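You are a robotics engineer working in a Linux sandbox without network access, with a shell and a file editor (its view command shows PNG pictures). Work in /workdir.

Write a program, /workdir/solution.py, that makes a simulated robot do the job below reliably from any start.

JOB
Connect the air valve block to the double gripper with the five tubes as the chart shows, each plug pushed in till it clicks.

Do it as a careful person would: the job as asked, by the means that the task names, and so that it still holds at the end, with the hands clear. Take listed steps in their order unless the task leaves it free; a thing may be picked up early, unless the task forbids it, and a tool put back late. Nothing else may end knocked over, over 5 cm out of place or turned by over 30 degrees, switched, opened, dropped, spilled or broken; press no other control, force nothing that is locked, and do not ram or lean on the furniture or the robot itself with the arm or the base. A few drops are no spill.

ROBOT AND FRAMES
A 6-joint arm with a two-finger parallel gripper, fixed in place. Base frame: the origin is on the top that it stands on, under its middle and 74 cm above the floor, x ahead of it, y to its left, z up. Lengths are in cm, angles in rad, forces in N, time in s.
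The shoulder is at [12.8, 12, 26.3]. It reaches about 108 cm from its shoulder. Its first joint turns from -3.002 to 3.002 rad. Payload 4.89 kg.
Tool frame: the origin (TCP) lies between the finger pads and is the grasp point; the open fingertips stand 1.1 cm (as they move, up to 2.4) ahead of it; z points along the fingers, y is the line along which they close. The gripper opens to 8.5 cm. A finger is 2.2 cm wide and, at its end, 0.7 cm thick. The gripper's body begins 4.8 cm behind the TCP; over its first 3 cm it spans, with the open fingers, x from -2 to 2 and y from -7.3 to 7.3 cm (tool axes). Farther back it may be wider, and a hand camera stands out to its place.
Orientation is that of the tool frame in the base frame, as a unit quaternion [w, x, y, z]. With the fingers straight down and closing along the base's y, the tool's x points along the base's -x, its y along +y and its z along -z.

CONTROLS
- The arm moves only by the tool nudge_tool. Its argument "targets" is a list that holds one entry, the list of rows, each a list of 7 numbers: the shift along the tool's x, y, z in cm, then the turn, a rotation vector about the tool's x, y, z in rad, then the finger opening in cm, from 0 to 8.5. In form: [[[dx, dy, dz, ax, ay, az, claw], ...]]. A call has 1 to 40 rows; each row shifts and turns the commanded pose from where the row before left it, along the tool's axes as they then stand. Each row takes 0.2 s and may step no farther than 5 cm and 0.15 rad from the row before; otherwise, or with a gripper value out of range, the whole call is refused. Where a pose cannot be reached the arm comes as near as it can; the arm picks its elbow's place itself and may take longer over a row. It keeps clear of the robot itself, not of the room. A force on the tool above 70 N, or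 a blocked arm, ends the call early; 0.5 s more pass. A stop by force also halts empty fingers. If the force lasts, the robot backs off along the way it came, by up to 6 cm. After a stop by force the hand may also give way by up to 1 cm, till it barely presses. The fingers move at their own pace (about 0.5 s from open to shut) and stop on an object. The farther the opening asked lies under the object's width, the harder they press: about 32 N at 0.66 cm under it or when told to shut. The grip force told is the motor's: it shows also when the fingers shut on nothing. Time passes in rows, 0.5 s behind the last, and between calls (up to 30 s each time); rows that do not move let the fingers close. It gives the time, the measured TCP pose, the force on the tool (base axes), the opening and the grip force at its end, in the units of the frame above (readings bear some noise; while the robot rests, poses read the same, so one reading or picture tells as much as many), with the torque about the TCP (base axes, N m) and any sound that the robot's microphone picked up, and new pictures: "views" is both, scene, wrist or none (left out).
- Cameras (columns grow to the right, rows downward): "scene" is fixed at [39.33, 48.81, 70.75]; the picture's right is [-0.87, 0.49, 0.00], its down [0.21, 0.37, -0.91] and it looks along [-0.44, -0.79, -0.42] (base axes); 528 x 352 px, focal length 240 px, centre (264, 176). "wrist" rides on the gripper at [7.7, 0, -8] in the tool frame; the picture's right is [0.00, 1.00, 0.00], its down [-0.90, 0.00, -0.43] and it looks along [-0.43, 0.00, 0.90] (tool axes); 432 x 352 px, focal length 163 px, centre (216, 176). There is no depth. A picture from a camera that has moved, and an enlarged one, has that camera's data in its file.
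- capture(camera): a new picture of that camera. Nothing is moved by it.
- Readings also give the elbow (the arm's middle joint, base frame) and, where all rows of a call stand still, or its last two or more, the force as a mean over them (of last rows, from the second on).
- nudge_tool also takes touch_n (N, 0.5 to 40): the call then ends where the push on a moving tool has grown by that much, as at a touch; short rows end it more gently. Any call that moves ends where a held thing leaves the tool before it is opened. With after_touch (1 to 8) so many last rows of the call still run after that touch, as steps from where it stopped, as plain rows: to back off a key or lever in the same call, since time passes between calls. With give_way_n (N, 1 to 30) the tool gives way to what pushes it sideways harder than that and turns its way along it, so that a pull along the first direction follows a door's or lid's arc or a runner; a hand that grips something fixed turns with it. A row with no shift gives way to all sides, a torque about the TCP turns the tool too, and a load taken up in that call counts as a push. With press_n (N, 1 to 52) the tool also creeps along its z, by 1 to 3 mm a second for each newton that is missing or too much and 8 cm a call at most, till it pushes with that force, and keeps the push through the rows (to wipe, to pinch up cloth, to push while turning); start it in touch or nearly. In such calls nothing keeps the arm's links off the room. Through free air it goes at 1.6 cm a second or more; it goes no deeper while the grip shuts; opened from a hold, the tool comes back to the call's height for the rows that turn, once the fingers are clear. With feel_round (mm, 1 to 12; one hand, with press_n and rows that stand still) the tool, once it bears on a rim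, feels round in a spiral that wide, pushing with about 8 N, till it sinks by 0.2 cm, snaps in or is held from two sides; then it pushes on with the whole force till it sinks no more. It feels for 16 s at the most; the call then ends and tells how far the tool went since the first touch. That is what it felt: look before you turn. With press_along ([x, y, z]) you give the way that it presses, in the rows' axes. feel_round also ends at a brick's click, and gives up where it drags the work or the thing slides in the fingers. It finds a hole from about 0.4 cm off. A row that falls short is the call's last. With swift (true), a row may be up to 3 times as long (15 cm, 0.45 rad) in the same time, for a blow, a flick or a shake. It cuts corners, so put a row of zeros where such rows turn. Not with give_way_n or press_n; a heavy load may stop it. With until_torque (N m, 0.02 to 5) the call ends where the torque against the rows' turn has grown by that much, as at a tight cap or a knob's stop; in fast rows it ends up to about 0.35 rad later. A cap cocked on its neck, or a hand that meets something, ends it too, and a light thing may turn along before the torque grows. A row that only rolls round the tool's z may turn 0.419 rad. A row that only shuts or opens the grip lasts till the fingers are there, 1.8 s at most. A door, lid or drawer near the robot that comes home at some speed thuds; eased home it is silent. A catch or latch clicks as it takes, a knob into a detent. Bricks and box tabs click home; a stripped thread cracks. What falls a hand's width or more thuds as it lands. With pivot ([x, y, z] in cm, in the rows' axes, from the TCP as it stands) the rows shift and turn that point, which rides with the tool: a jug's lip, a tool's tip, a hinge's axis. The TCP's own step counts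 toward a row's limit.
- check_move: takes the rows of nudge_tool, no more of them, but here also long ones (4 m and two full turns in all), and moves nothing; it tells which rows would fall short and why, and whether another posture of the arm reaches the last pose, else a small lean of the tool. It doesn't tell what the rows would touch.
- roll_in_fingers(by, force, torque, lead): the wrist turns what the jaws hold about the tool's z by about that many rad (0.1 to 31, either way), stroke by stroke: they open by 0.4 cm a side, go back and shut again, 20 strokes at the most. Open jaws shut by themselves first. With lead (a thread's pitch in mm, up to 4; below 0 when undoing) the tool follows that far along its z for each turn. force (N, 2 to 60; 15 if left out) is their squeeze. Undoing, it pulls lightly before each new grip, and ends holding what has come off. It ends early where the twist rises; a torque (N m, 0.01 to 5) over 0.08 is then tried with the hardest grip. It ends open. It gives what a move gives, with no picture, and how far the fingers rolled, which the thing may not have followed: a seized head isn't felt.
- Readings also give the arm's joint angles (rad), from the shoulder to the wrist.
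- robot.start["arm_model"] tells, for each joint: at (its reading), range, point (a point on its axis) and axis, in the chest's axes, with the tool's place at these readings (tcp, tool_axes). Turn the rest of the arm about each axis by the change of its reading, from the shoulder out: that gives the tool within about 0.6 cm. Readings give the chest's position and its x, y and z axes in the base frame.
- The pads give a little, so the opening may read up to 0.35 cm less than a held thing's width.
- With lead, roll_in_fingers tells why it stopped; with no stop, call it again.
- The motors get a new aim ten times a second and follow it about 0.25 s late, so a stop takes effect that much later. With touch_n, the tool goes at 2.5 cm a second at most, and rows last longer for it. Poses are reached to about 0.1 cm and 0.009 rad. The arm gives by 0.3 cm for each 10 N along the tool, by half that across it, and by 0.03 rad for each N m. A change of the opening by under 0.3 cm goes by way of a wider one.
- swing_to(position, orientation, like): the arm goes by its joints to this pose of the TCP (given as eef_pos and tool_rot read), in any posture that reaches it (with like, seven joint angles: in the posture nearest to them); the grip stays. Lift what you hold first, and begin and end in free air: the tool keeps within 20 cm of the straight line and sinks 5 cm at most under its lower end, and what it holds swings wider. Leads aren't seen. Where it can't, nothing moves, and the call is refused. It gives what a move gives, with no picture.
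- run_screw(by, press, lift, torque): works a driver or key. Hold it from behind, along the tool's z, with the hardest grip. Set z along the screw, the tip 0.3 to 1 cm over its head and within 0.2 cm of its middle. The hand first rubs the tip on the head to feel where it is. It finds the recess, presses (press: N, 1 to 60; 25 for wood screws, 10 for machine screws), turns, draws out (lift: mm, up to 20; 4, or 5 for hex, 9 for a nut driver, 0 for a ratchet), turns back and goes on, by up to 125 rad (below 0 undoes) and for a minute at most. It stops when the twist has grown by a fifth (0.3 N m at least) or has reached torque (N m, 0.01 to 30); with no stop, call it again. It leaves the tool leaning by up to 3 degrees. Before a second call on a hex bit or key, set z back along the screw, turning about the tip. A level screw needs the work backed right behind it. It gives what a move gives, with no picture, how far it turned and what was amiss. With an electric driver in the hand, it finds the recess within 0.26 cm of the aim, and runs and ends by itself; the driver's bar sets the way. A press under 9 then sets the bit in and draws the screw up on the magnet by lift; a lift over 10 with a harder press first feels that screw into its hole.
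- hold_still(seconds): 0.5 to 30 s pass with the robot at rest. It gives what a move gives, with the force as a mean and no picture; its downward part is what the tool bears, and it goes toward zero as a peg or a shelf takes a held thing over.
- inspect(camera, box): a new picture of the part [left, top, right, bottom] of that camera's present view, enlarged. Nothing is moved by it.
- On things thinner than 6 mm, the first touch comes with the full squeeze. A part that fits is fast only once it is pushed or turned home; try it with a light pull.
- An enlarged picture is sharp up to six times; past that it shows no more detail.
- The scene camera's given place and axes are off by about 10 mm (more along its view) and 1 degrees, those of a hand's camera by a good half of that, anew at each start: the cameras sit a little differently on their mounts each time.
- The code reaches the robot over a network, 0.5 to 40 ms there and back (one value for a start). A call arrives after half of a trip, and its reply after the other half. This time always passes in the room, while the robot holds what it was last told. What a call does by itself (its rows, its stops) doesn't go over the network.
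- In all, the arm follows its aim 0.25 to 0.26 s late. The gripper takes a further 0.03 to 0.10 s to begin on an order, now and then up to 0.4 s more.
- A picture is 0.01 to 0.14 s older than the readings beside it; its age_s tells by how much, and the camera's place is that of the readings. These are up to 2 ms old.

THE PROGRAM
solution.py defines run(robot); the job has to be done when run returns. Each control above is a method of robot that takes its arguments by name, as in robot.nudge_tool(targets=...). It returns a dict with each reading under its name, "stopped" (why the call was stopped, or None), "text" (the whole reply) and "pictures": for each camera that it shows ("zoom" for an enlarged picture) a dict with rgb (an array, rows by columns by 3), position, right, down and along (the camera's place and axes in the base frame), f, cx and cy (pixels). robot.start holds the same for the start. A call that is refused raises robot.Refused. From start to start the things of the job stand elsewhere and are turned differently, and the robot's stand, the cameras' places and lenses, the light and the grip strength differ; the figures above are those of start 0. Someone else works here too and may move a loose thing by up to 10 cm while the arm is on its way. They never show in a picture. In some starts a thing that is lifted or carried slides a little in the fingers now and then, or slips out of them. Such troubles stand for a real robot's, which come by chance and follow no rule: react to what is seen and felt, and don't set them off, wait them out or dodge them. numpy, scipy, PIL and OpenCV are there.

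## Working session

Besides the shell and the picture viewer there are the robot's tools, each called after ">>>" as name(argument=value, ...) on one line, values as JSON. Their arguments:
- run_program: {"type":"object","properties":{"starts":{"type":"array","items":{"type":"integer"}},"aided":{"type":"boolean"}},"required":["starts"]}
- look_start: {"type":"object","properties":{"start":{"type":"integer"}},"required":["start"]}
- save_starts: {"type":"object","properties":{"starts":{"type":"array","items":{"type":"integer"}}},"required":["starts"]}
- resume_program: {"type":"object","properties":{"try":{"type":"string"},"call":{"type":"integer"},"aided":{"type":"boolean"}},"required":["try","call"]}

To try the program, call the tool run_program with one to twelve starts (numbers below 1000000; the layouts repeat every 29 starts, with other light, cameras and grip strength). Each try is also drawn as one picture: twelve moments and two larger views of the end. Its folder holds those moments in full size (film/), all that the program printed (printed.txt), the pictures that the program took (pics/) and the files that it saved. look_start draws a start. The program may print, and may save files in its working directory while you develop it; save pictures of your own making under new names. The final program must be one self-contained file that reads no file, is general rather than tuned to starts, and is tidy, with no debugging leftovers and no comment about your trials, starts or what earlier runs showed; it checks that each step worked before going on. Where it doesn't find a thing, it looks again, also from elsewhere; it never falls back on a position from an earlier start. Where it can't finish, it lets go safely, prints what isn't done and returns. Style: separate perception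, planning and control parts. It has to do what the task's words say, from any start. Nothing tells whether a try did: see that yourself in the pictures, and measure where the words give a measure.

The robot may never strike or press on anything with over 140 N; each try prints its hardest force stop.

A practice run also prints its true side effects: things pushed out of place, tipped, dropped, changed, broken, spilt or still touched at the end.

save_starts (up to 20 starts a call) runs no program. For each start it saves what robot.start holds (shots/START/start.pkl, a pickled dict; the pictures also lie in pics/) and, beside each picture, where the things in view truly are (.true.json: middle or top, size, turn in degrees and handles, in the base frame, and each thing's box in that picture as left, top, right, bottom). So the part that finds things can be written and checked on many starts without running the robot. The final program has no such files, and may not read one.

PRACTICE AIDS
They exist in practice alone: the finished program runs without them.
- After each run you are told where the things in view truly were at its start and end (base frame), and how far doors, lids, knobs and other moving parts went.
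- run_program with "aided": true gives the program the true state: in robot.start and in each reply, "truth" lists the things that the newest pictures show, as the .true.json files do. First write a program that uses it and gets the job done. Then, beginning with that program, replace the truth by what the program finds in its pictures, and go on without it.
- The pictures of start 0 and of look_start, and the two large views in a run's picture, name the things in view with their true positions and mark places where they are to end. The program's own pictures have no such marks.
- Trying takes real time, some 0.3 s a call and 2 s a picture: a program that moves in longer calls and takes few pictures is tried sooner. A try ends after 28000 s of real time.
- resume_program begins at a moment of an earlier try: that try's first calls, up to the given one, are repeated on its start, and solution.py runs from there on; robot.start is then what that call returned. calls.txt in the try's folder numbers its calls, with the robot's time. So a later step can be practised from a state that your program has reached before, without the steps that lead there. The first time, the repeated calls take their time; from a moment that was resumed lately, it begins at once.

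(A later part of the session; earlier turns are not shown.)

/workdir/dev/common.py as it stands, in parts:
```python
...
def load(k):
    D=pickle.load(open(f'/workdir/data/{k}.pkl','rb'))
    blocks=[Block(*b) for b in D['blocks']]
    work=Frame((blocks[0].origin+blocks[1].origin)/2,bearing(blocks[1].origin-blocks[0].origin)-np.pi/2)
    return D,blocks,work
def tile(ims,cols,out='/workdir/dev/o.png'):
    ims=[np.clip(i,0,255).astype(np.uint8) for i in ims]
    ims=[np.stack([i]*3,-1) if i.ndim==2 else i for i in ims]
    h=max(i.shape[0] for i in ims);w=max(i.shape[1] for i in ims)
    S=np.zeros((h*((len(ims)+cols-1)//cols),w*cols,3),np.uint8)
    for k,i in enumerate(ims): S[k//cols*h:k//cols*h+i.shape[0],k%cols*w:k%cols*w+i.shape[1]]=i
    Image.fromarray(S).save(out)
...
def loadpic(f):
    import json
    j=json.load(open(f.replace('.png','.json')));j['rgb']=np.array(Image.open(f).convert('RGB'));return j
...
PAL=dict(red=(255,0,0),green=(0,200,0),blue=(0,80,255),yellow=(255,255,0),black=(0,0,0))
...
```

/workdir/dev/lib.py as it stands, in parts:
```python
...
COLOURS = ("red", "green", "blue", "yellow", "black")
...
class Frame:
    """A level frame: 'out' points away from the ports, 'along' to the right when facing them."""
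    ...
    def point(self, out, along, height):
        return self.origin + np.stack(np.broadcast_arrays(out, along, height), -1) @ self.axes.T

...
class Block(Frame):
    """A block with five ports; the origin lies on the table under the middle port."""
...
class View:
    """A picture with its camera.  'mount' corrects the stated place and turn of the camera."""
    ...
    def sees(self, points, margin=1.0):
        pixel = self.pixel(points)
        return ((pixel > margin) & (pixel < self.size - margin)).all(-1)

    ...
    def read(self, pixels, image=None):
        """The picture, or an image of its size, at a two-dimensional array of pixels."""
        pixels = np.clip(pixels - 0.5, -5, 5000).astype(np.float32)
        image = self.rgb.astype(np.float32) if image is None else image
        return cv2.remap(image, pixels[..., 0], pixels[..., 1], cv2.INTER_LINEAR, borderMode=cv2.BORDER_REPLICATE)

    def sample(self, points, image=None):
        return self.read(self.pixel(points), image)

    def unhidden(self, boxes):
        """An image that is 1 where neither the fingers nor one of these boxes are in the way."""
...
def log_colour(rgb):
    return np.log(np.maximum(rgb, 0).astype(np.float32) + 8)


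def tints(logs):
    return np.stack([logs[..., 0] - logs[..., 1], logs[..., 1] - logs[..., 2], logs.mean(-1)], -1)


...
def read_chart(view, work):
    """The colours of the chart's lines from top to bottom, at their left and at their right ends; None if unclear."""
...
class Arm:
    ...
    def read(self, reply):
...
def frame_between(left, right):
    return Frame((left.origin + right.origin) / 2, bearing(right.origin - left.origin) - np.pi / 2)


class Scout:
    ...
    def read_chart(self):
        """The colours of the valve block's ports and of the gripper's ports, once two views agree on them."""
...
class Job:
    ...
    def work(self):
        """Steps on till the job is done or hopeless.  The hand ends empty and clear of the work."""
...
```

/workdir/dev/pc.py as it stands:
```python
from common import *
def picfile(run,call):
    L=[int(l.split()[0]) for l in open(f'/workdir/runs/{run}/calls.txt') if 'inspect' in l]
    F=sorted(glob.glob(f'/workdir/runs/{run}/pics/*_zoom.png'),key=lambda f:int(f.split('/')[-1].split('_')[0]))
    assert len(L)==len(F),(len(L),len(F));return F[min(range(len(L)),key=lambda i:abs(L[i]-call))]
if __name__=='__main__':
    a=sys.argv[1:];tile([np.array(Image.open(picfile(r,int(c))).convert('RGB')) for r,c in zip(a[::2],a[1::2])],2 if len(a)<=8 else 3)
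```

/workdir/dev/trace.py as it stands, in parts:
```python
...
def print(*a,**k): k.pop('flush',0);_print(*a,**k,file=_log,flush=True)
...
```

>>> run_program(starts=[100,94,102,87,88,89,91,92,93,95,96,97], aided=true)

```text
start 100: the program ran to its end; ended at 971 s after 502 calls; force stops 0; side effects: none; picture: runs/025_start100/film.png
truly, at the start (base frame, cm): blue air tube middle [57.2, -20.8, 0.4]; blue tube plug middle [81.4, -39.5, 0.7], turned 52.0 degrees; blue tube plug middle [33.7, -2.0, 0.7], turned -152.0 degrees; red air tube middle [47.4, -9.8, 0.3]; red tube plug middle [65.8, -34.4, 0.7], turned -144.0 degrees; red tube plug middle [29.2, 15.0, 0.7], turned 34.0 degrees; green air tube middle [56.6, -12.2, 0.3]; green tube plug middle [78.6, -33.7, 0.7], turned 46.0 degrees; green tube plug middle [36.3, 10.7, 0.7], turned -148.0 degrees; yellow air tube middle [35.8, -5.6, 0.3]; yellow tube plug middle [58.1, -26.7, 0.7], turned 46.0 degrees; yellow tube plug middle [13.5, 15.6, 0.7], turned -134.0 degrees; black air tube middle [48.7, -3.8, 0.4]; black tube plug middle [65.6, -28.8, 0.7], turned 40.0 degrees; black tube plug middle [30.8, 20.4, 0.7], turned -132.0 degrees
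truly, at the end (base frame, cm): blue air tube middle [57.2, -11.6, 1.6]; blue tube plug middle [37.8, -9.1, 4.8], turned -43.0 degrees; red air tube middle [54.8, -9.9, 2.0]; red tube plug middle [40.9, -12.0, 4.8], turned -37.0 degrees; green air tube middle [52.7, -7.5, 1.8]; green tube plug middle [56.1, -27.4, 4.8], turned 138.0 degrees; green tube plug middle [28.9, -0.2, 4.8], turned 129.0 degrees; yellow air tube middle [52.2, -6.6, 2.0]; yellow tube plug middle [53.1, -24.4, 4.8], turned -48.0 degrees; yellow tube plug middle [34.8, -6.1, 4.8], turned -40.0 degrees; black air tube middle [49.9, -1.6, 2.0]; black tube plug middle [50.1, -21.4, 4.8], turned -45.0 degrees; black tube plug middle [32.0, -3.1, 4.8], turned 126.0 degrees
END seated 10 steps 14 calls 502 pics 82 clock 971.1 real 947

start 94: the program ran to its end; ended at 871 s after 474 calls; force stops 0; side effects: none; picture: runs/025_start94/film.png
truly, at the start (base frame, cm): blue air tube middle [42.1, -57.6, 0.3]; blue tube plug middle [40.0, -88.2, 0.7], turned -6.0 degrees; blue tube plug middle [43.8, -26.8, 0.7], turned 177.0 degrees; red air tube middle [36.5, -34.8, 0.3]; red tube plug middle [40.0, -65.0, 0.7], turned -173.0 degrees; red tube plug middle [33.7, -4.5, 0.7], turned 5.0 degrees; green air tube middle [36.2, -51.0, 0.5]; green tube plug middle [38.5, -81.7, 0.7], turned 3.0 degrees; green tube plug middle [31.7, -20.6, 0.7], turned -168.0 degrees; yellow air tube middle [31.8, -41.5, 0.4]; yellow tube plug middle [27.4, -71.9, 0.7], turned -8.0 degrees; yellow tube plug middle [36.3, -11.1, 0.7], turned 162.0 degrees; black air tube middle [33.1, -54.1, 0.3]; black tube plug middle [35.3, -84.7, 0.7], turned 5.0 degrees; black tube plug middle [30.8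, -23.5, 0.7], turned 178.0 degrees; air line chart middle [2.3, -69.0, 13.3], turned 96.0 degrees
truly, at the end (base frame, cm): blue air tube middle [38.8, -55.1, 1.7]; blue tube plug middle [25.3, -72.4, 4.8], turned 94.0 degrees; blue tube plug middle [25.3, -38.2, 4.8], turned -88.0 degrees; red air tube middle [35.6, -48.5, 2.0]; red tube plug middle [25.3, -68.2, 4.8], turned -116.0 degrees; red tube plug middle [25.4, -42.4, 4.8], turned -88.0 degrees; green air tube middle [37.9, -45.3, 2.0]; green tube plug middle [25.3, -64.0, 4.8], turned 75.0 degrees; green tube plug middle [25.3, -25.6, 4.8], turned -165.0 degrees; yellow air tube middle [32.1, -42.8, 2.0]; yellow tube plug middle [25.3, -59.8, 4.8], turned -92.0 degrees; yellow tube plug middle [25.4, -34.0, 4.9], turned 93.0 degrees; black air tube middle [37.1, -45.6, 1.9]; black tube plug middle [25.5, -55.6, 4.8], turned 91.0 degrees; black tube plug middle [25.3, -29.8, 4.8], turned -77.0 degrees
END seated 10 steps 12 calls 474 pics 74 clock 871.3 real 818

start 102: the program ran to its end; ended at 911 s after 479 calls; force stops 0; side effects: none; picture: runs/025_start102/film.png
truly, at the start (base frame, cm): blue air tube middle [48.9, -46.2, 0.3]; blue tube plug middle [48.7, -76.9, 0.7], turned 0.0 degrees; blue tube plug middle [49.1, -15.4, 0.7], turned 179.0 degrees; red air tube middle [45.7, -37.6, 0.3]; red tube plug middle [46.1, -68.4, 0.7], turned 1.0 degrees; red tube plug middle [45.4, -6.9, 0.7], turned -180.0 degrees; green air tube middle [41.0, -51.6, 0.3]; green tube plug middle [39.8, -81.9, 0.7], turned 0.0 degrees; green tube plug middle [40.5, -21.5, 0.7], turned 168.0 degrees; yellow air tube middle [38.8, -43.1, 0.3]; yellow tube plug middle [38.4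, -73.2, 0.7], turned 9.0 degrees; yellow tube plug middle [42.1, -12.9, 0.7], turned -179.0 degrees; black air tube middle [32.0, -50.4, 0.3]; black tube plug middle [31.2, -81.1, 0.7], turned 0.0 degrees; black tube plug middle [32.8, -19.6, 0.7], turned -1.0 degrees; air line chart middle [6.6, -67.3, 13.3], turned 90.0 degrees
truly, at the end (base frame, cm): blue air tube middle [42.4, -47.1, 2.1]; blue tube plug middle [30.3, -67.4, 4.8], turned -94.0 degrees; blue tube plug middle [30.3, -33.2, 4.8], turned -16.0 degrees; red air tube middle [42.3, -44.9, 2.0]; red tube plug middle [30.3, -63.2, 4.8], turned 98.0 degrees; red tube plug middle [30.4, -37.4, 4.8], turned 86.0 degrees; green air tube middle [41.5, -41.1, 1.8]; green tube plug middle [30.3, -59.0, 4.8], turned 90.0 degrees; green tube plug middle [30.3, -20.6, 4.8], turned -72.0 degrees; yellow air tube middle [43.3, -39.7, 1.7]; yellow tube plug middle [30.4, -54.8, 4.8], turned -93.0 degrees; yellow tube plug middle [30.4, -29.0, 4.8], turned -63.0 degrees; black air tube middle [40.6, -39.0, 1.7]; black tube plug middle [30.4, -50.6, 4.8], turned -73.0 degrees; black tube plug middle [30.3, -24.8, 4.8], turned 88.0 degrees
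END seated 10 steps 13 calls 479 pics 78 clock 911.4 real 828

start 87: the program ran to its end; ended at 116 s after 43 calls; force stops 0; side effects: none; picture: runs/025_start87/film.png
truly, at the start (base frame, cm): blue air tube middle [49.4, -44.3, 0.3]; blue tube plug middle [49.0, -75.1, 0.7], turned -1.0 degrees; blue tube plug middle [49.7, -13.6, 0.7], turned 179.0 degrees; red air tube middle [44.2, -39.7, 0.3]; red tube plug middle [45.3, -70.5, 0.7], turned 3.0 degrees; red tube plug middle [43.2, -9.0, 0.7], turned -178.0 degrees; green air tube middle [34.9, -49.5, 0.3]; green tube plug middle [28.5, -79.3, 0.7], turned -7.0 degrees; green tube plug middle [39.9, -19.5, 0.7], turned 174.0 degrees; yellow air tube middle [35.9, -37.9, 0.3]; yellow tube plug middle [31.2, -67.9, 0.7], turned 152.0 degrees; yellow tube plug middle [35.4, -7.6, 0.7], turned 0.0 degrees; black air tube middle [32.2, -46.4, 0.4]; black tube plug middle [34.0, -76.8, 0.7], turned -171.0 degrees; black tube plug middle [33.6, -15.8, 0.7], turned 1.0 degrees; air line chart middle [-5.0, -61.8, 13.3], turned 85.0 degrees
truly, at the end (base frame, cm): blue air tube middle [49.4, -44.3, 0.3]; blue tube plug middle [49.0, -75.1, 0.7], turned -1.0 degrees; blue tube plug middle [49.7, -13.6, 0.7], turned 179.0 degrees; red air tube middle [44.2, -39.7, 0.3]; red tube plug middle [45.3, -70.5, 0.7], turned 3.0 degrees; red tube plug middle [43.2, -9.0, 0.7], turned -178.0 degrees; green air tube middle [34.9, -49.5, 0.3]; green tube plug middle [28.5, -79.3, 0.7], turned -7.0 degrees; yellow air tube middle [35.9, -37.9, 0.3]; yellow tube plug middle [31.2, -67.9, 0.7], turned 152.0 degrees; yellow tube plug middle [35.4, -7.6, 0.7], turned 0.0 degrees; black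 air tube middle [32.2, -46.4, 0.4]; black tube plug middle [34.0, -76.8, 0.7], turned -171.0 degrees
END seated None steps None calls 43 pics 19 clock 115.8 real 145

start 88: the program ran to its end; ended at 776 s after 427 calls; force stops 0; side effects: none; picture: runs/025_start88/film.png
truly, at the start (base frame, cm): blue air tube middle [42.0, -52.3, 0.4]; blue tube plug middle [42.4, -83.0, 0.7], turned 178.0 degrees; blue tube plug middle [36.9, -22.4, 0.7], turned 25.0 degrees; red air tube middle [40.8, -44.6, 0.3]; red tube plug middle [39.3, -75.1, 0.7], turned 174.0 degrees; red tube plug middle [43.8, -14.1, 0.7], turned 2.0 degrees; green air tube middle [33.4, -43.3, 0.3]; green tube plug middle [27.7, -72.8, 0.7], turned 0.0 degrees; green tube plug middle [39.3, -13.7, 0.7], turned 175.0 degrees; yellow air tube middle [32.4, -37.1, 0.3]; yellow tube plug middle [28.9, -67.3, 0.7], turned 162.0 degrees; yellow tube plug middle [34.8, -6.6, 0.7], turned -2.0 degrees; black air tube middle [35.0, -50.7, 0.4]; black tube plug middle [30.9, -80.6, 0.7], turned -6.0 degrees; black tube plug middle [35.1, -21.0, 0.7], turned -170.0 degrees; air line chart middle [-0.9, -73.9, 13.3], turned 93.0 degrees
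truly, at the end (base frame, cm): blue air tube middle [38.9, -54.3, 1.9]; blue tube plug middle [25.4, -72.4, 4.8], turned -94.0 degrees; blue tube plug middle [25.3, -38.2, 4.8], turned -85.0 degrees; red air tube middle [39.0, -52.1, 1.9]; red tube plug middle [25.3, -68.2, 4.8], turned -108.0 degrees; red tube plug middle [25.4, -42.4, 4.8], turned 87.0 degrees; green air tube middle [37.7, -44.8, 1.7]; green tube plug middle [25.4, -64.0, 4.8], turned -91.0 degrees; green tube plug middle [25.3, -25.6, 4.8], turned -80.0 degrees; yellow air tube middle [39.0, -44.1, 1.9]; yellow tube plug middle [25.3, -59.8, 4.8], turned -91.0 degrees; yellow tube plug middle [25.3, -34.0, 4.8], turned -80.0 degrees; black air tube middle [39.5, -44.6, 2.0]; black tube plug middle [25.3, -55.6, 4.8], turned 92.0 degrees; black tube plug middle [25.3, -29.8, 4.8], turned 60.0 degrees
END seated 10 steps 11 calls 427 pics 70 clock 776.0 real 736

start 89: the program ran to its end; ended at 781 s after 420 calls; force stops 0; side effects: none; picture: runs/025_start89/film.png
truly, at the start (base frame, cm): blue air tube middle [40.6, -54.8, 0.3]; blue tube plug middle [40.9, -85.4, 0.7], turned 3.0 degrees; blue tube plug middle [40.9, -24.1, 0.7], turned 145.0 degrees; red air tube middle [39.6, -42.9, 0.4]; red tube plug middle [41.1, -73.6, 0.7], turned 5.0 degrees; red tube plug middle [38.4, -12.2, 0.7], turned -177.0 degrees; green air tube middle [34.6, -55.9, 0.3]; green tube plug middle [33.1, -86.6, 0.7], turned -1.0 degrees; green tube plug middle [36.0, -25.1, 0.7], turned -2.0 degrees; yellow air tube middle [29.6, -38.9, 0.3]; yellow tube plug middle [32.0, -69.6, 0.7], turned 5.0 degrees; yellow tube plug middle [27.1, -8.3, 0.7], turned -175.0 degrees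; black air tube middle [27.7, -46.4, 0.3]; black tube plug middle [30.2, -77.0, 0.7], turned 6.0 degrees; black tube plug middle [25.2, -15.7, 0.7], turned 5.0 degrees
truly, at the end (base frame, cm): blue air tube middle [38.9, -54.7, 1.9]; blue tube plug middle [25.4, -72.4, 4.8], turned 91.0 degrees; blue tube plug middle [25.3, -38.2, 4.8], turned -69.0 degrees; red air tube middle [37.2, -49.1, 2.2]; red tube plug middle [25.4, -68.2, 4.8], turned -92.0 degrees; red tube plug middle [25.4, -42.4, 4.8], turned -84.0 degrees; green air tube middle [38.1, -45.3, 1.8]; green tube plug middle [25.4, -64.0, 4.8], turned 102.0 degrees; green tube plug middle [25.3, -25.6, 4.8], turned -88.0 degrees; yellow air tube middle [38.2, -42.8, 1.9]; yellow tube plug middle [25.3, -59.8, 4.8], turned -93.0 degrees; yellow tube plug middle [25.3, -34.0, 4.8], turned 76.0 degrees; black air tube middle [30.9, -43.1, 1.7]; black tube plug middle [25.4, -55.6, 4.8], turned -90.0 degrees; black tube plug middle [25.4, -29.8, 4.8], turned 90.0 degrees
END seated 10 steps 11 calls 420 pics 70 clock 781.3 real 721

start 91: the program ran to its end; ended at 780 s after 400 calls; force stops 0; side effects: none; picture: runs/025_start91/film.png
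truly, at the start (base frame, cm): blue air tube middle [46.2, -46.6, 0.4]; blue tube plug middle [45.6, -16.1, 0.7], turned 8.0 degrees; red air tube middle [45.9, -36.0, 0.4]; red tube plug middle [47.1, -5.4, 0.7], turned 2.0 degrees; green air tube middle [41.6, -43.8, 0.3]; green tube plug middle [41.7, -13.0, 0.7], turned 0.0 degrees; yellow air tube middle [45.8, -33.8, 0.3]; yellow tube plug middle [42.0, -3.3, 0.7], turned -174.0 degrees; black air tube middle [34.9, -42.3, 0.3]; black tube plug middle [33.6, -11.6, 0.7], turned 3.0 degrees
truly, at the end (base frame, cm): blue air tube middle [42.8, -49.1, 1.9]; blue tube plug middle [30.2, -33.2, 4.8], turned -83.0 degrees; red air tube middle [42.6, -44.6, 2.1]; red tube plug middle [30.2, -37.4, 4.8], turned 88.0 degrees; green air tube middle [41.8, -40.7, 1.7]; green tube plug middle [30.2, -59.0, 4.8], turned 82.0 degrees; green tube plug middle [30.2, -20.6, 4.8], turned 87.0 degrees; yellow air tube middle [45.0, -41.3, 1.9]; yellow tube plug middle [30.4, -54.8, 4.8], turned 91.0 degrees; yellow tube plug middle [30.2, -29.0, 4.8], turned 90.0 degrees; black air tube middle [37.2, -40.3, 2.0]; black tube plug middle [30.2, -50.6, 4.8], turned 80.0 degrees; black tube plug middle [30.2, -24.8, 4.8], turned 91.0 degrees
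END seated 10 steps 11 calls 400 pics 70 clock 780.3 real 744

start 92: the program ran to its end; ended at 920 s after 482 calls; force stops 0; side effects: none; picture: runs/025_start92/film.png
truly, at the start (base frame, cm): blue air tube middle [44.0, -50.7, 0.3]; blue tube plug middle [43.7, -81.4, 0.7], turned -1.0 degrees; blue tube plug middle [44.3, -19.9, 0.7], turned 179.0 degrees; red air tube middle [39.7, -40.3, 0.3]; red tube plug middle [40.2, -71.1, 0.7], turned 1.0 degrees; red tube plug middle [39.1, -9.6, 0.7], turned -179.0 degrees; green air tube middle [26.5, -38.1, 0.3]; green tube plug middle [27.2, -68.8, 0.7], turned 3.0 degrees; green tube plug middle [25.9, -7.3, 0.7], turned 1.0 degrees; yellow air tube middle [35.7, -27.8, 0.3]; yellow tube plug middle [32.7, -58.4, 0.7], turned -5.0 degrees; yellow tube plug middle [38.4, 2.8, 0.7], turned 175.0 degrees; black air tube middle [30.2, -46.7, 0.3]; black tube plug middle [33.2, -77.3, 0.7], turned 7.0 degrees; black tube plug middle [27.2, -16.1, 0.7], turned 6.0 degrees
truly, at the end (base frame, cm): blue air tube middle [38.1, -47.5, 2.1]; blue tube plug middle [25.4, -33.2, 4.8], turned -79.0 degrees; red air tube middle [38.3, -45.4, 1.9]; red tube plug middle [25.3, -37.4, 4.8], turned 87.0 degrees; green air tube middle [37.3, -40.2, 1.8]; green tube plug middle [25.3, -59.0, 4.8], turned -99.0 degrees; green tube plug middle [25.3, -20.6, 4.8], turned -82.0 degrees; yellow air tube middle [36.9, -35.8, 1.9]; yellow tube plug middle [25.3, -54.8, 4.8], turned -91.0 degrees; yellow tube plug middle [25.4, -29.0, 4.8], turned -91.0 degrees; black air tube middle [35.5, -42.2, 2.1]; black tube plug middle [25.4, -50.6, 4.8], turned 92.0 degrees; black tube plug middle [25.3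, -24.8, 4.8], turned 55.0 degrees
END seated 10 steps 13 calls 482 pics 78 clock 919.8 real 854

start 93: the program ran to its end; ended at 893 s after 435 calls; force stops 0; side effects: none; picture: runs/025_start93/film.png
truly, at the start (base frame, cm): blue air tube middle [38.7, -58.4, 0.3]; blue tube plug middle [38.0, -89.2, 0.7], turned -1.0 degrees; blue tube plug middle [39.5, -27.7, 0.7], turned 178.0 degrees; red air tube middle [44.6, -46.4, 0.3]; red tube plug middle [45.3, -77.1, 0.7], turned 3.0 degrees; red tube plug middle [43.7, -15.6, 0.7], turned -180.0 degrees; green air tube middle [30.6, -59.8, 0.3]; green tube plug middle [31.6, -90.5, 0.7], turned 177.0 degrees; green tube plug middle [31.9, -29.2, 0.7], turned -9.0 degrees; yellow air tube middle [43.6, -43.0, 0.5]; yellow tube plug middle [40.2, -72.6, 0.7], turned -178.0 degrees; yellow tube plug middle [48.3, -13.8, 0.7], turned 12.0 degrees; black air tube middle [32.8, -52.3, 0.3]; black tube plug middle [29.4, -82.7, 0.7], turned -6.0 degrees; black tube plug middle [34.8, -21.8, 0.7], turned 176.0 degrees
truly, at the end (base frame, cm): blue air tube middle [43.1, -52.7, 1.9]; blue tube plug middle [30.3, -72.4, 4.8], turned 91.0 degrees; blue tube plug middle [30.3, -38.2, 4.8], turned 89.0 degrees; red air tube middle [44.2, -52.0, 1.7]; red tube plug middle [30.3, -68.2, 4.8], turned -163.0 degrees; red tube plug middle [30.4, -42.4, 4.8], turned 82.0 degrees; green air tube middle [40.8, -47.9, 1.7]; green tube plug middle [30.3, -64.0, 4.8], turned 91.0 degrees; green tube plug middle [30.4, -25.6, 4.8], turned 86.0 degrees; yellow air tube middle [44.9, -46.2, 1.8]; yellow tube plug middle [30.3, -59.8, 4.8], turned 97.0 degrees; yellow tube plug middle [30.3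, -34.0, 4.8], turned 87.0 degrees; black air tube middle [41.9, -46.5, 2.1]; black tube plug middle [30.3, -55.6, 4.8], turned -90.0 degrees; black tube plug middle [30.4, -29.8, 4.8], turned -89.0 degrees
END seated 10 steps 13 calls 435 pics 78 clock 892.8 real 832

start 95: the program ran to its end; ended at 791 s after 393 calls; force stops 0; side effects: none; picture: runs/025_start95/film.png
truly, at the start (base frame, cm): blue air tube middle [48.1, -51.0, 0.3]; blue tube plug middle [47.7, -81.8, 0.7], turned -1.0 degrees; blue tube plug middle [48.5, -20.3, 0.7], turned 179.0 degrees; red air tube middle [45.9, -31.4, 0.3]; red tube plug middle [45.1, -62.1, 0.7], turned -1.0 degrees; red tube plug middle [46.7, -0.7, 0.7], turned 178.0 degrees; green air tube middle [42.3, -44.1, 0.3]; green tube plug middle [41.9, -74.8, 0.7], turned 1.0 degrees; green tube plug middle [42.7, -13.3, 0.7], turned -1.0 degrees; yellow air tube middle [35.2, -35.0, 0.5]; yellow tube plug middle [32.8, -65.5, 0.7], turned 166.0 degrees; black air tube middle [31.1, -52.5, 0.3]; black tube plug middle [30.0, -83.2, 0.7], turned -3.0 degrees; air line chart middle [6.6, -65.4, 13.3], turned 100.0 degrees
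truly, at the end (base frame, cm): blue air tube middle [43.9, -49.8, 1.8]; blue tube plug middle [30.4, -67.4, 4.8], turned 94.0 degrees; blue tube plug middle [30.3, -33.2, 4.8], turned -62.0 degrees; red air tube middle [41.8, -43.8, 2.0]; red tube plug middle [30.3, -63.2, 4.8], turned 92.0 degrees; red tube plug middle [30.3, -37.4, 4.8], turned 82.0 degrees; green air tube middle [42.9, -40.2, 1.7]; green tube plug middle [30.3, -59.0, 4.8], turned 93.0 degrees; green tube plug middle [30.4, -20.6, 4.8], turned 26.0 degrees; yellow air tube middle [42.0, -39.3, 1.9]; yellow tube plug middle [30.3, -54.8, 4.8], turned -92.0 degrees; yellow tube plug middle [30.3, -29.0, 4.8], turned 27.0 degrees; black air tube middle [36.9, -40.3, 1.8]; black tube plug middle [30.3, -50.6, 4.8], turned -91.0 degrees; black tube plug middle [30.3, -24.8, 4.8], turned 92.0 degrees
END seated 10 steps 11 calls 393 pics 70 clock 790.6 real 792

start 96: the program ran to its end; ended at 878 s after 455 calls; force stops 0; side effects: none; picture: runs/025_start96/film.png
truly, at the start (base frame, cm): blue air tube middle [47.8, -50.1, 0.4]; blue tube plug middle [47.4, -80.8, 0.7], turned -2.0 degrees; blue tube plug middle [44.1, -19.8, 0.7], turned -167.0 degrees; red air tube middle [45.4, -45.3, 0.3]; red tube plug middle [45.8, -75.8, 0.7], turned 178.0 degrees; red tube plug middle [47.2, -14.7, 0.7], turned -1.0 degrees; green air tube middle [44.0, -38.0, 0.3]; green tube plug middle [42.3, -68.7, 0.7], turned 177.0 degrees; green tube plug middle [45.8, -7.3, 0.7], turned -6.0 degrees; yellow air tube middle [31.2, -39.1, 0.3]; yellow tube plug middle [31.6, -69.8, 0.7], turned 1.0 degrees; yellow tube plug middle [30.6, -8.3, 0.7], turned -179.0 degrees; black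 air tube middle [36.5, -48.3, 0.3]; black tube plug middle [37.9, -79.0, 0.7], turned 4.0 degrees; black tube plug middle [35.2, -17.5, 0.7], turned 3.0 degrees
truly, at the end (base frame, cm): blue air tube middle [42.7, -47.2, 1.8]; blue tube plug middle [30.2, -33.2, 4.8], turned -83.0 degrees; red air tube middle [44.7, -48.5, 1.9]; red tube plug middle [30.2, -37.4, 4.8], turned -60.0 degrees; green air tube middle [42.2, -39.3, 1.6]; green tube plug middle [30.2, -20.6, 4.8], turned -88.0 degrees; yellow air tube middle [39.0, -37.0, 1.9]; yellow tube plug middle [30.3, -54.8, 4.8], turned 93.0 degrees; yellow tube plug middle [30.2, -29.0, 4.8], turned 88.0 degrees; black air tube middle [39.0, -41.5, 1.8]; black tube plug middle [30.2, -50.6, 4.8], turned -105.0 degrees; black tube plug middle [30.2, -24.8, 4.8], turned 91.0 degrees
END seated 10 steps 13 calls 455 pics 78 clock 877.8 real 809

start 97: the program ran to its end; ended at 819 s after 438 calls; force stops 0; side effects: none; picture: runs/025_start97/film.png
truly, at the start (base frame, cm): blue air tube middle [48.5, -52.9, 0.4]; red air tube middle [45.2, -43.4, 0.4]; red tube plug middle [42.7, -73.8, 0.7], turned 165.0 degrees; red tube plug middle [48.1, -13.0, 0.7], turned 4.0 degrees; green air tube middle [43.0, -51.1, 0.3]; yellow air tube middle [39.1, -41.5, 0.3]; black air tube middle [31.9, -46.1, 0.3]; air line chart middle [-0.9, -66.7, 13.3], turned 79.0 degrees
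truly, at the end (base frame, cm): blue air tube middle [42.0, -51.8, 2.2]; blue tube plug middle [30.4, -38.2, 4.8], turned 88.0 degrees; red air tube middle [43.5, -50.9, 1.9]; red tube plug middle [30.3, -42.4, 4.8], turned 93.0 degrees; green air tube middle [42.8, -45.6, 1.6]; green tube plug middle [30.3, -64.0, 4.8], turned -135.0 degrees; green tube plug middle [30.3, -25.6, 4.8], turned -86.0 degrees; yellow air tube middle [41.6, -42.3, 2.0]; yellow tube plug middle [30.3, -59.8, 4.8], turned -92.0 degrees; yellow tube plug middle [30.3, -34.0, 4.8], turned 77.0 degrees; black air tube middle [36.2, -42.1, 1.7]; black tube plug middle [30.4, -55.6, 4.8], turned -93.0 degrees; black tube plug middle [30.3, -29.8, 4.8], turned 90.0 degrees
END seated 10 steps 11 calls 438 pics 70 clock 818.6 real 789
```

```bash
cd /workdir; cat runs/025_start87/trace.txt; grep inspect runs/025_start87/calls.txt | xargs; cd dev; python3 pc.py 025_start87 29 025_start87 31 025_start87 33 025_start87 35 025_start87 37 025_start87 39 025_start87 41 025_start87 43; python3 brief.py 025_start{100,94,102,88,89,91,92,93,95,96,97} | grep -E '###|!|SHORT|THUD|SLID|feel|drag'
```

```text
[8 13s] find_tubes  -> [ 28.47 -42.43] -0.055 
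[21 49s] measure_blocks  -> [ 29.6  -59.01] 0.005 [ 29.57 -29.02] 0.003 
No tube is connected: the chart cannot be read.
1 0.1 s inspect 2 0.1 s inspect 3 0.1 s inspect 4 0.1 s inspect 6 9.6 s inspect 8 12.7 s inspect 10 20.5 s inspect 12 24.7 s inspect 15 36.0 s inspect 17 38.5 s inspect 19 45.7 s inspect 21 48.6 s inspect 24 65.7 s inspect 26 74.8 s inspect 29 86.0 s inspect 32 90.5 s inspect 36 94.6 s inspect 40 105.6 s inspect 43 115.8 s inspect
##### 025_start100
3 [89] black0 @[ 6.39 -22.53] -1.57 connect { [111] row 10: touch} {(-0.15 1N) [112] row 3: it sank and bears again, or is held } feel
##### 025_start94
##### 025_start102
##### 025_start88
##### 025_start89
##### 025_start91
##### 025_start92
##### 025_start93
##### 025_start95
7 [228] green0 @[ 12.39 -29.23] -1.57 connect { [245] row 12: touch} feel
8 [258] red1 @[17.05 34.13] 1.57 connect SLID [-0.03  0.   -0.19] 90 
##### 025_start96
4 [95] green0 @[ 12.89 -24.27] -1.57 connect G(-1 0.25 -0.3 0.26 2.6) SLID [-0.01  0.05  0.19] 91 
##### 025_start97
3 [103] red1 @[18.33 35.67] 1.57 connect SLID [-0.02  0.03  0.18] 90 
```

View /workdir/dev/o.png

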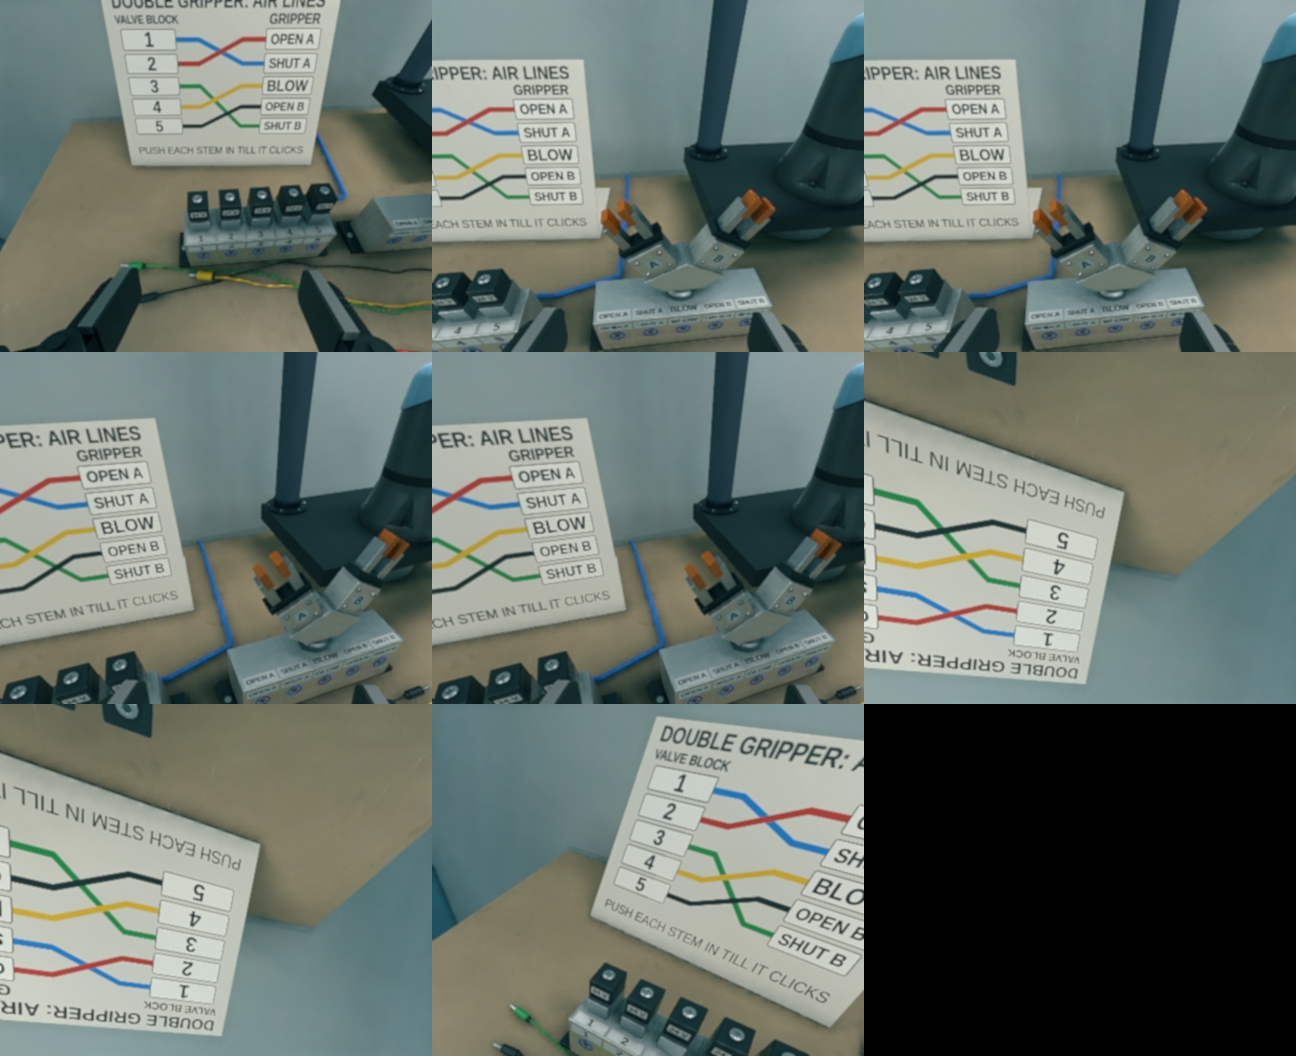

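```bash
cd /workdir/dev; cat > t37.py <<'E'
from common import *
import re,os,json
from pc import picfile
out={}
for f in sorted(glob.glob('/workdir/runs/0*/trace.txt')):
    run=f.split('/')[-2];t=open(f).read()
    m=re.search(r'\[(\d+) \d+s\] measure_blocks  -> \[(.*?)\] (\S+) \[(.*?)\] (\S+)',t)
    if not m: continue
    c0=int(m.group(1));r=re.search(r'\[(\d+) \d+s\] read_chart',t);c1=int(r.group(1)) if r else 10**6
    B=[Block(np.array([*map(float,m.group(i).split()),0]),float(m.group(i+1))) for i in (2,4)];work=frame_between(*B)
    L=[int(l.split()[0]) for l in open(f'/workdir/runs/{run}/calls.txt') if 'inspect' in l]
    F=sorted(glob.glob(f'/workdir/runs/{run}/pics/*_zoom.png'),key=lambda f:int(f.split('/')[-1].split('_')[0]))
    if len(L)!=len(F): continue
    out[run]=(work.origin,work.angle,[p for c,p in zip(L,F) if c0<c<=c1][:7])
pickle.dump(out,open('/workdir/data/charts.pkl','wb'))
print(len(out),{k:len(v[2]) for k,v in out.items() if len(v[2])!=2})
o,a,F=out['025_start87'];work=Frame(o,a);ims=[]
for f in F[:3]:
    view=View(loadpic(f));print(read_chart(view,work))
    scale=12;slope=np.arange(36,0,-1/scale)[:,None];grid=work.point(-15-.35*slope,np.arange(-60,60,1/scale),.94*slope);rgb=view.sample(grid)
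    paper=cv2.medianBlur(cv2.dilate(rgb,np.ones((scale,scale))).astype(np.uint8),4*scale+1)
    redder,yellower,brighter=np.moveaxis(tints(log_colour(rgb))-tints(log_colour(paper)),-1,0)
    masks={"red": (redder > 0.55) & (yellower < 0.3), "green": (redder < -0.4) & (yellower > 0.12),"blue": (redder < -0.4) & (yellower < -0.2), "yellow": (redder > -0.1) & (yellower > 0.5)}
    M=np.full(rgb.shape,200.)
    for c,m in masks.items(): M[ndimage.binary_opening(m,iterations=2)]=PAL[c]
    ims+= [rgb[:,300:800],M[:,300:800],np.stack([128+100*redder,128+100*yellower,128+100*brighter],-1)[:,300:800]]
tile(ims,3)
E
python3 t37.py
```

```text
Traceback (most recent call last):
  File "/workdir/dev/t37.py", line 11, in <module>
    L=[int(l.split()[0]) for l in open(f'/workdir/runs/{run}/calls.txt') if 'inspect' in l]
                                  ~~~~^^^^^^^^^^^^^^^^^^^^^^^^^^^^^^^^^^
FileNotFoundError: [Errno 2] No such file or directory: '/workdir/runs/017_start0/calls.txt'
```

View /workdir/dev/o.png

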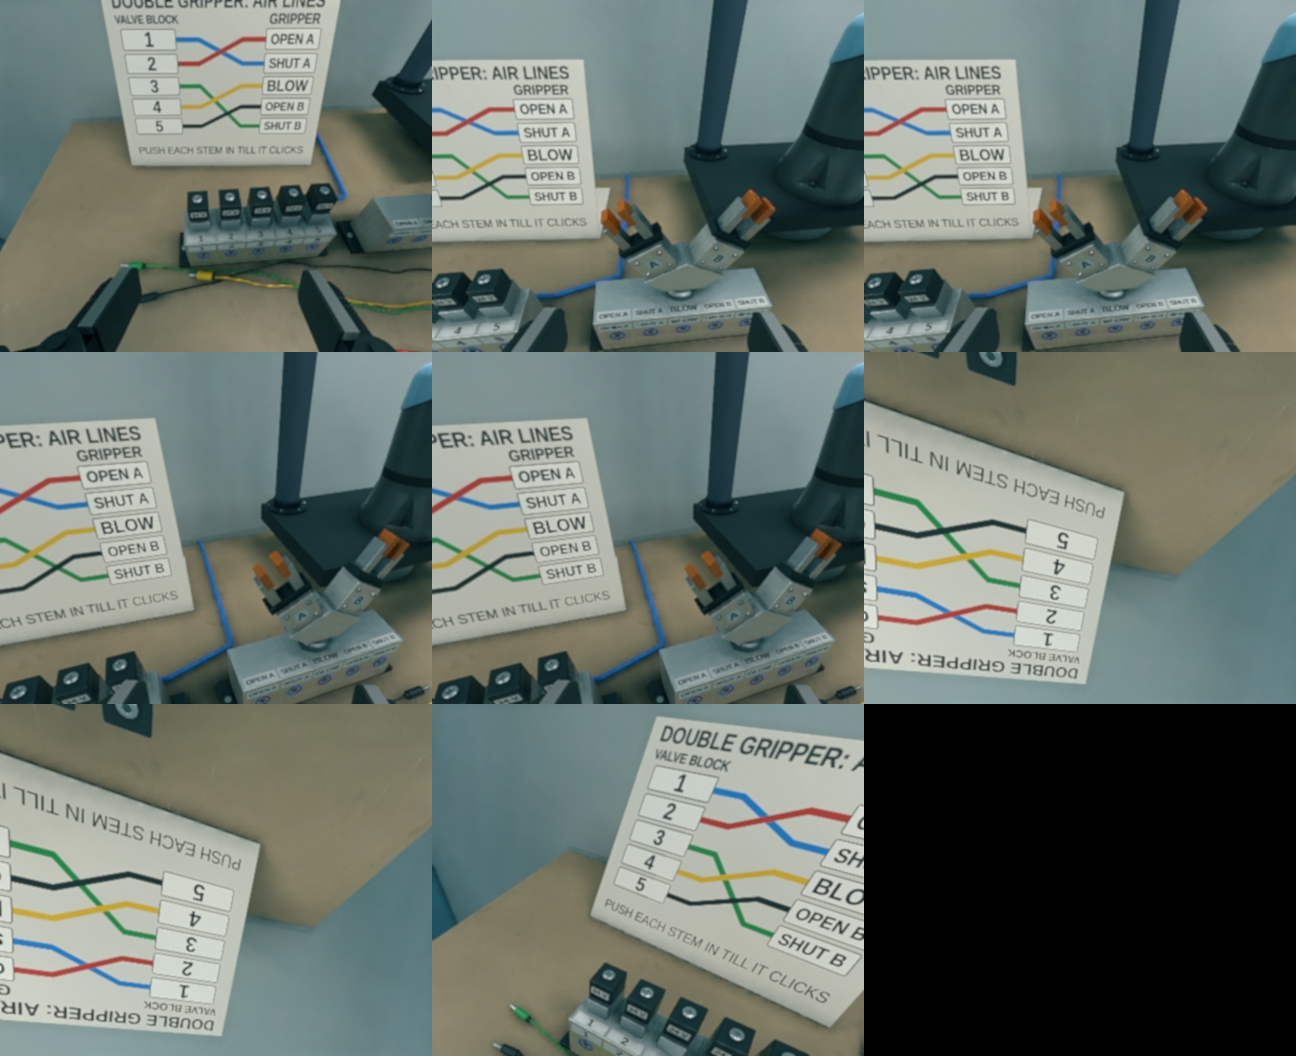

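```bash
cd /workdir/dev; sed -i "s|    if not m: continue|    if not m or not os.path.exists(f'/workdir/runs/{run}/calls.txt'): continue|" t37.py; python3 t37.py
```

```text
58 {'021_start13': 3, '022_start39': 6, '023_start58': 6, '023_start63': 3, '025_start87': 7}
None
None
None
```

View /workdir/dev/o.png

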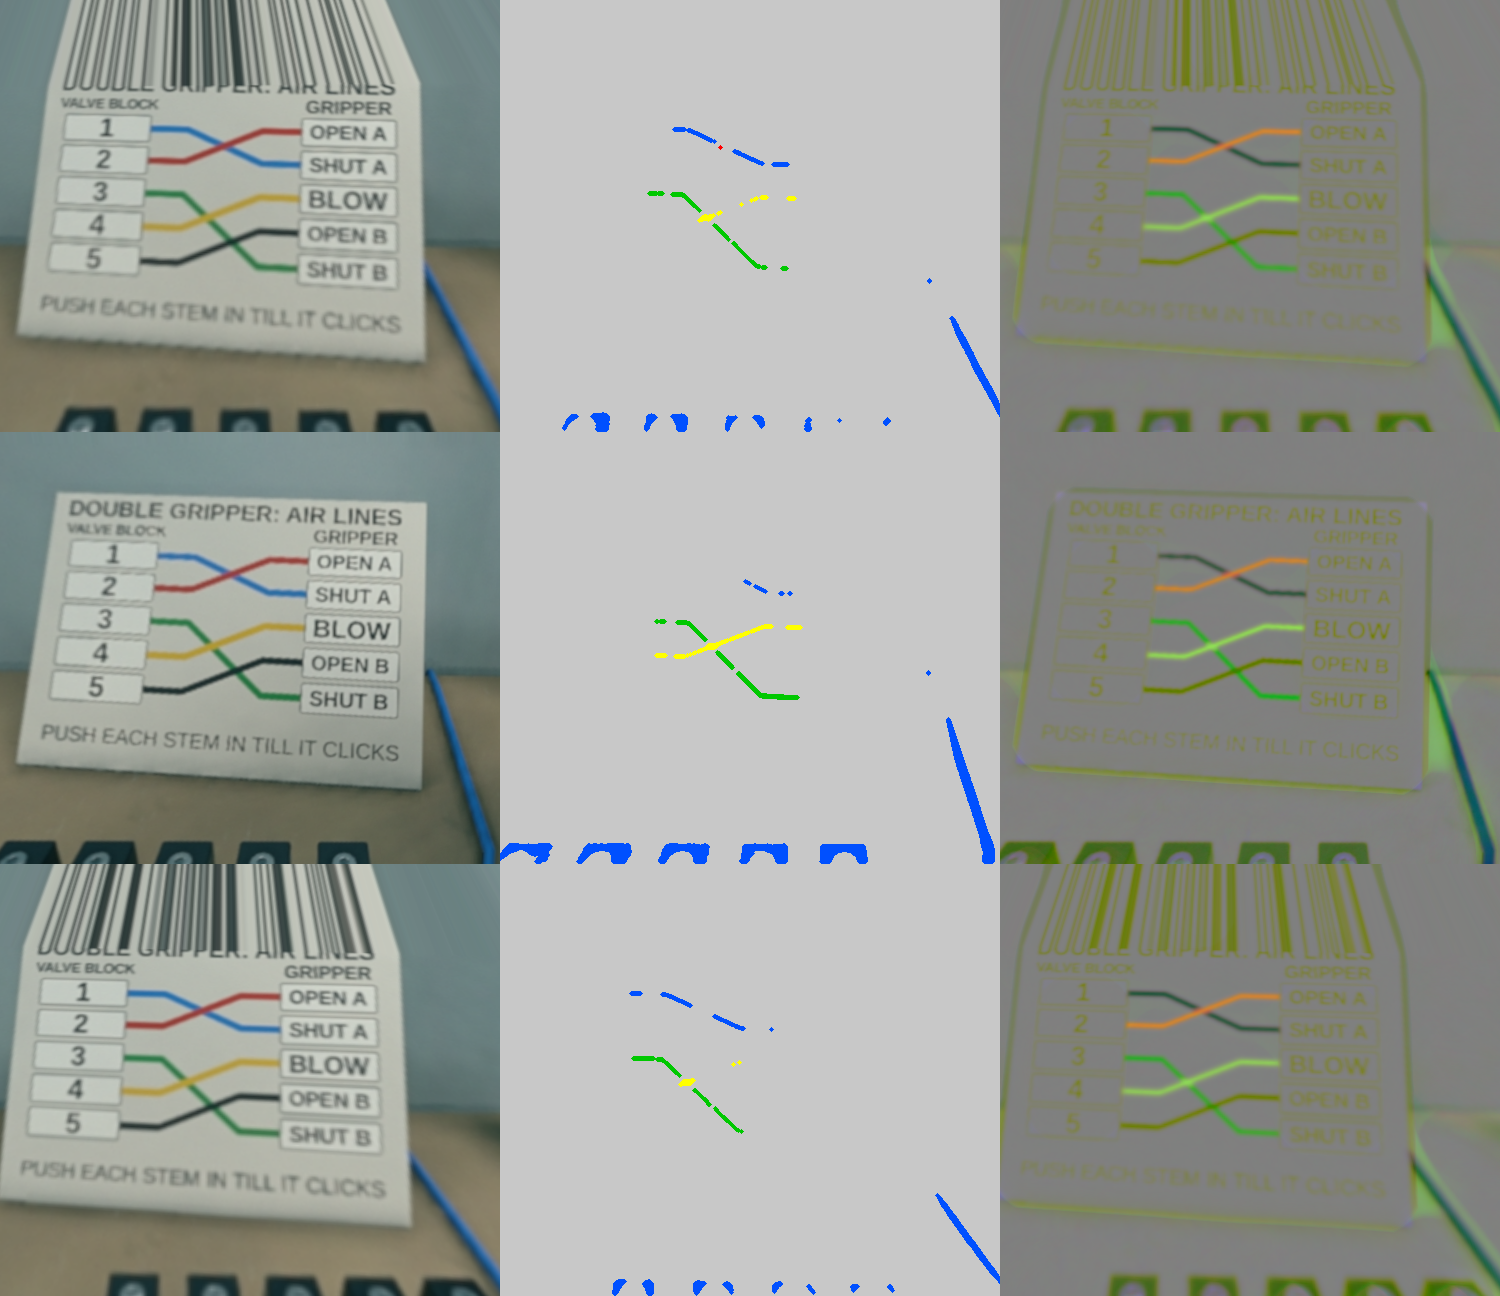

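```bash
cd /workdir/dev; cat > t38.py <<'E'
from common import *
C=pickle.load(open('/workdir/data/charts.pkl','rb'));R={c:[] for c in COLOURS}
for run,(o,a,F) in C.items():
    work=Frame(o,a);view=View(loadpic(F[0]))
    scale=12;slope=np.arange(36,0,-1/scale)[:,None];grid=work.point(-15-.35*slope,np.arange(-60,60,1/scale),.94*slope);rgb=view.sample(grid)
    paper=cv2.medianBlur(cv2.dilate(rgb,np.ones((scale,scale))).astype(np.uint8),4*scale+1)
    T=tints(log_colour(rgb))-tints(log_colour(paper));redder,yellower,brighter=np.moveaxis(T,-1,0);shown=view.sees(grid)&(view.sample(grid,view.unhidden([]))>.99)
    masks={"red": (redder > 0.35) & (yellower < 0.2), "green": (redder < -0.3) & (yellower > 0.1),"blue": (redder < -0.3) & (yellower < -0.15), "yellow": (redder > -0.1) & (yellower > 0.35)}
    together=np.min([ndimage.uniform_filter((m&shown).astype(np.float32),14*scale) for m in masks.values()],0);mid=np.argwhere(together>.9*together.max()).mean(0).astype(int)
    w=np.s_[max(0,mid[0]-8*scale):mid[0]+9*scale,mid[1]-5*scale:mid[1]+5*scale]
    masks['black']=(brighter<-.7)&~np.any([ndimage.binary_dilation(m,iterations=2) for c,m in masks.items() if c=='red'],0)&(abs(yellower)<.12)&(redder<.1)
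    for c,m in masks.items():
        v=T[w][m[w]];n=np.linalg.norm(v,axis=1);R[c].append(np.median(v[n>=np.percentile(n,50)],0) if len(v) else [np.nan]*3)
for c in R:
    v=np.array(R[c]);print(c,np.nanpercentile(v,(0,10,50,90,100),axis=0).T.round(2).tolist())
E
python3 t38.py
```

```text
red [[0.73, 0.79, 0.84, 0.88, 0.93], [0.01, 0.02, 0.04, 0.05, 0.09], [-0.9, -0.84, -0.8, -0.74, -0.69]]
green [[-1.26, -1.2, -1.02, -0.7, -0.58], [0.33, 0.35, 0.42, 0.46, 0.52], [-1.06, -0.98, -0.93, -0.78, -0.71]]
blue [[-1.36, -1.18, -1.06, -0.88, -0.77], [-0.41, -0.41, -0.39, -0.38, -0.38], [-0.84, -0.77, -0.71, -0.65, -0.6]]
yellow [[0.12, 0.14, 0.14, 0.15, 0.16], [0.66, 0.78, 0.93, 1.07, 1.11], [-0.51, -0.48, -0.44, -0.39, -0.34]]
black [[-0.57, -0.52, -0.43, -0.24, -0.15], [-0.11, -0.09, -0.07, -0.03, 0.01], [-1.76, -1.58, -1.48, -1.29, -1.1]]
```

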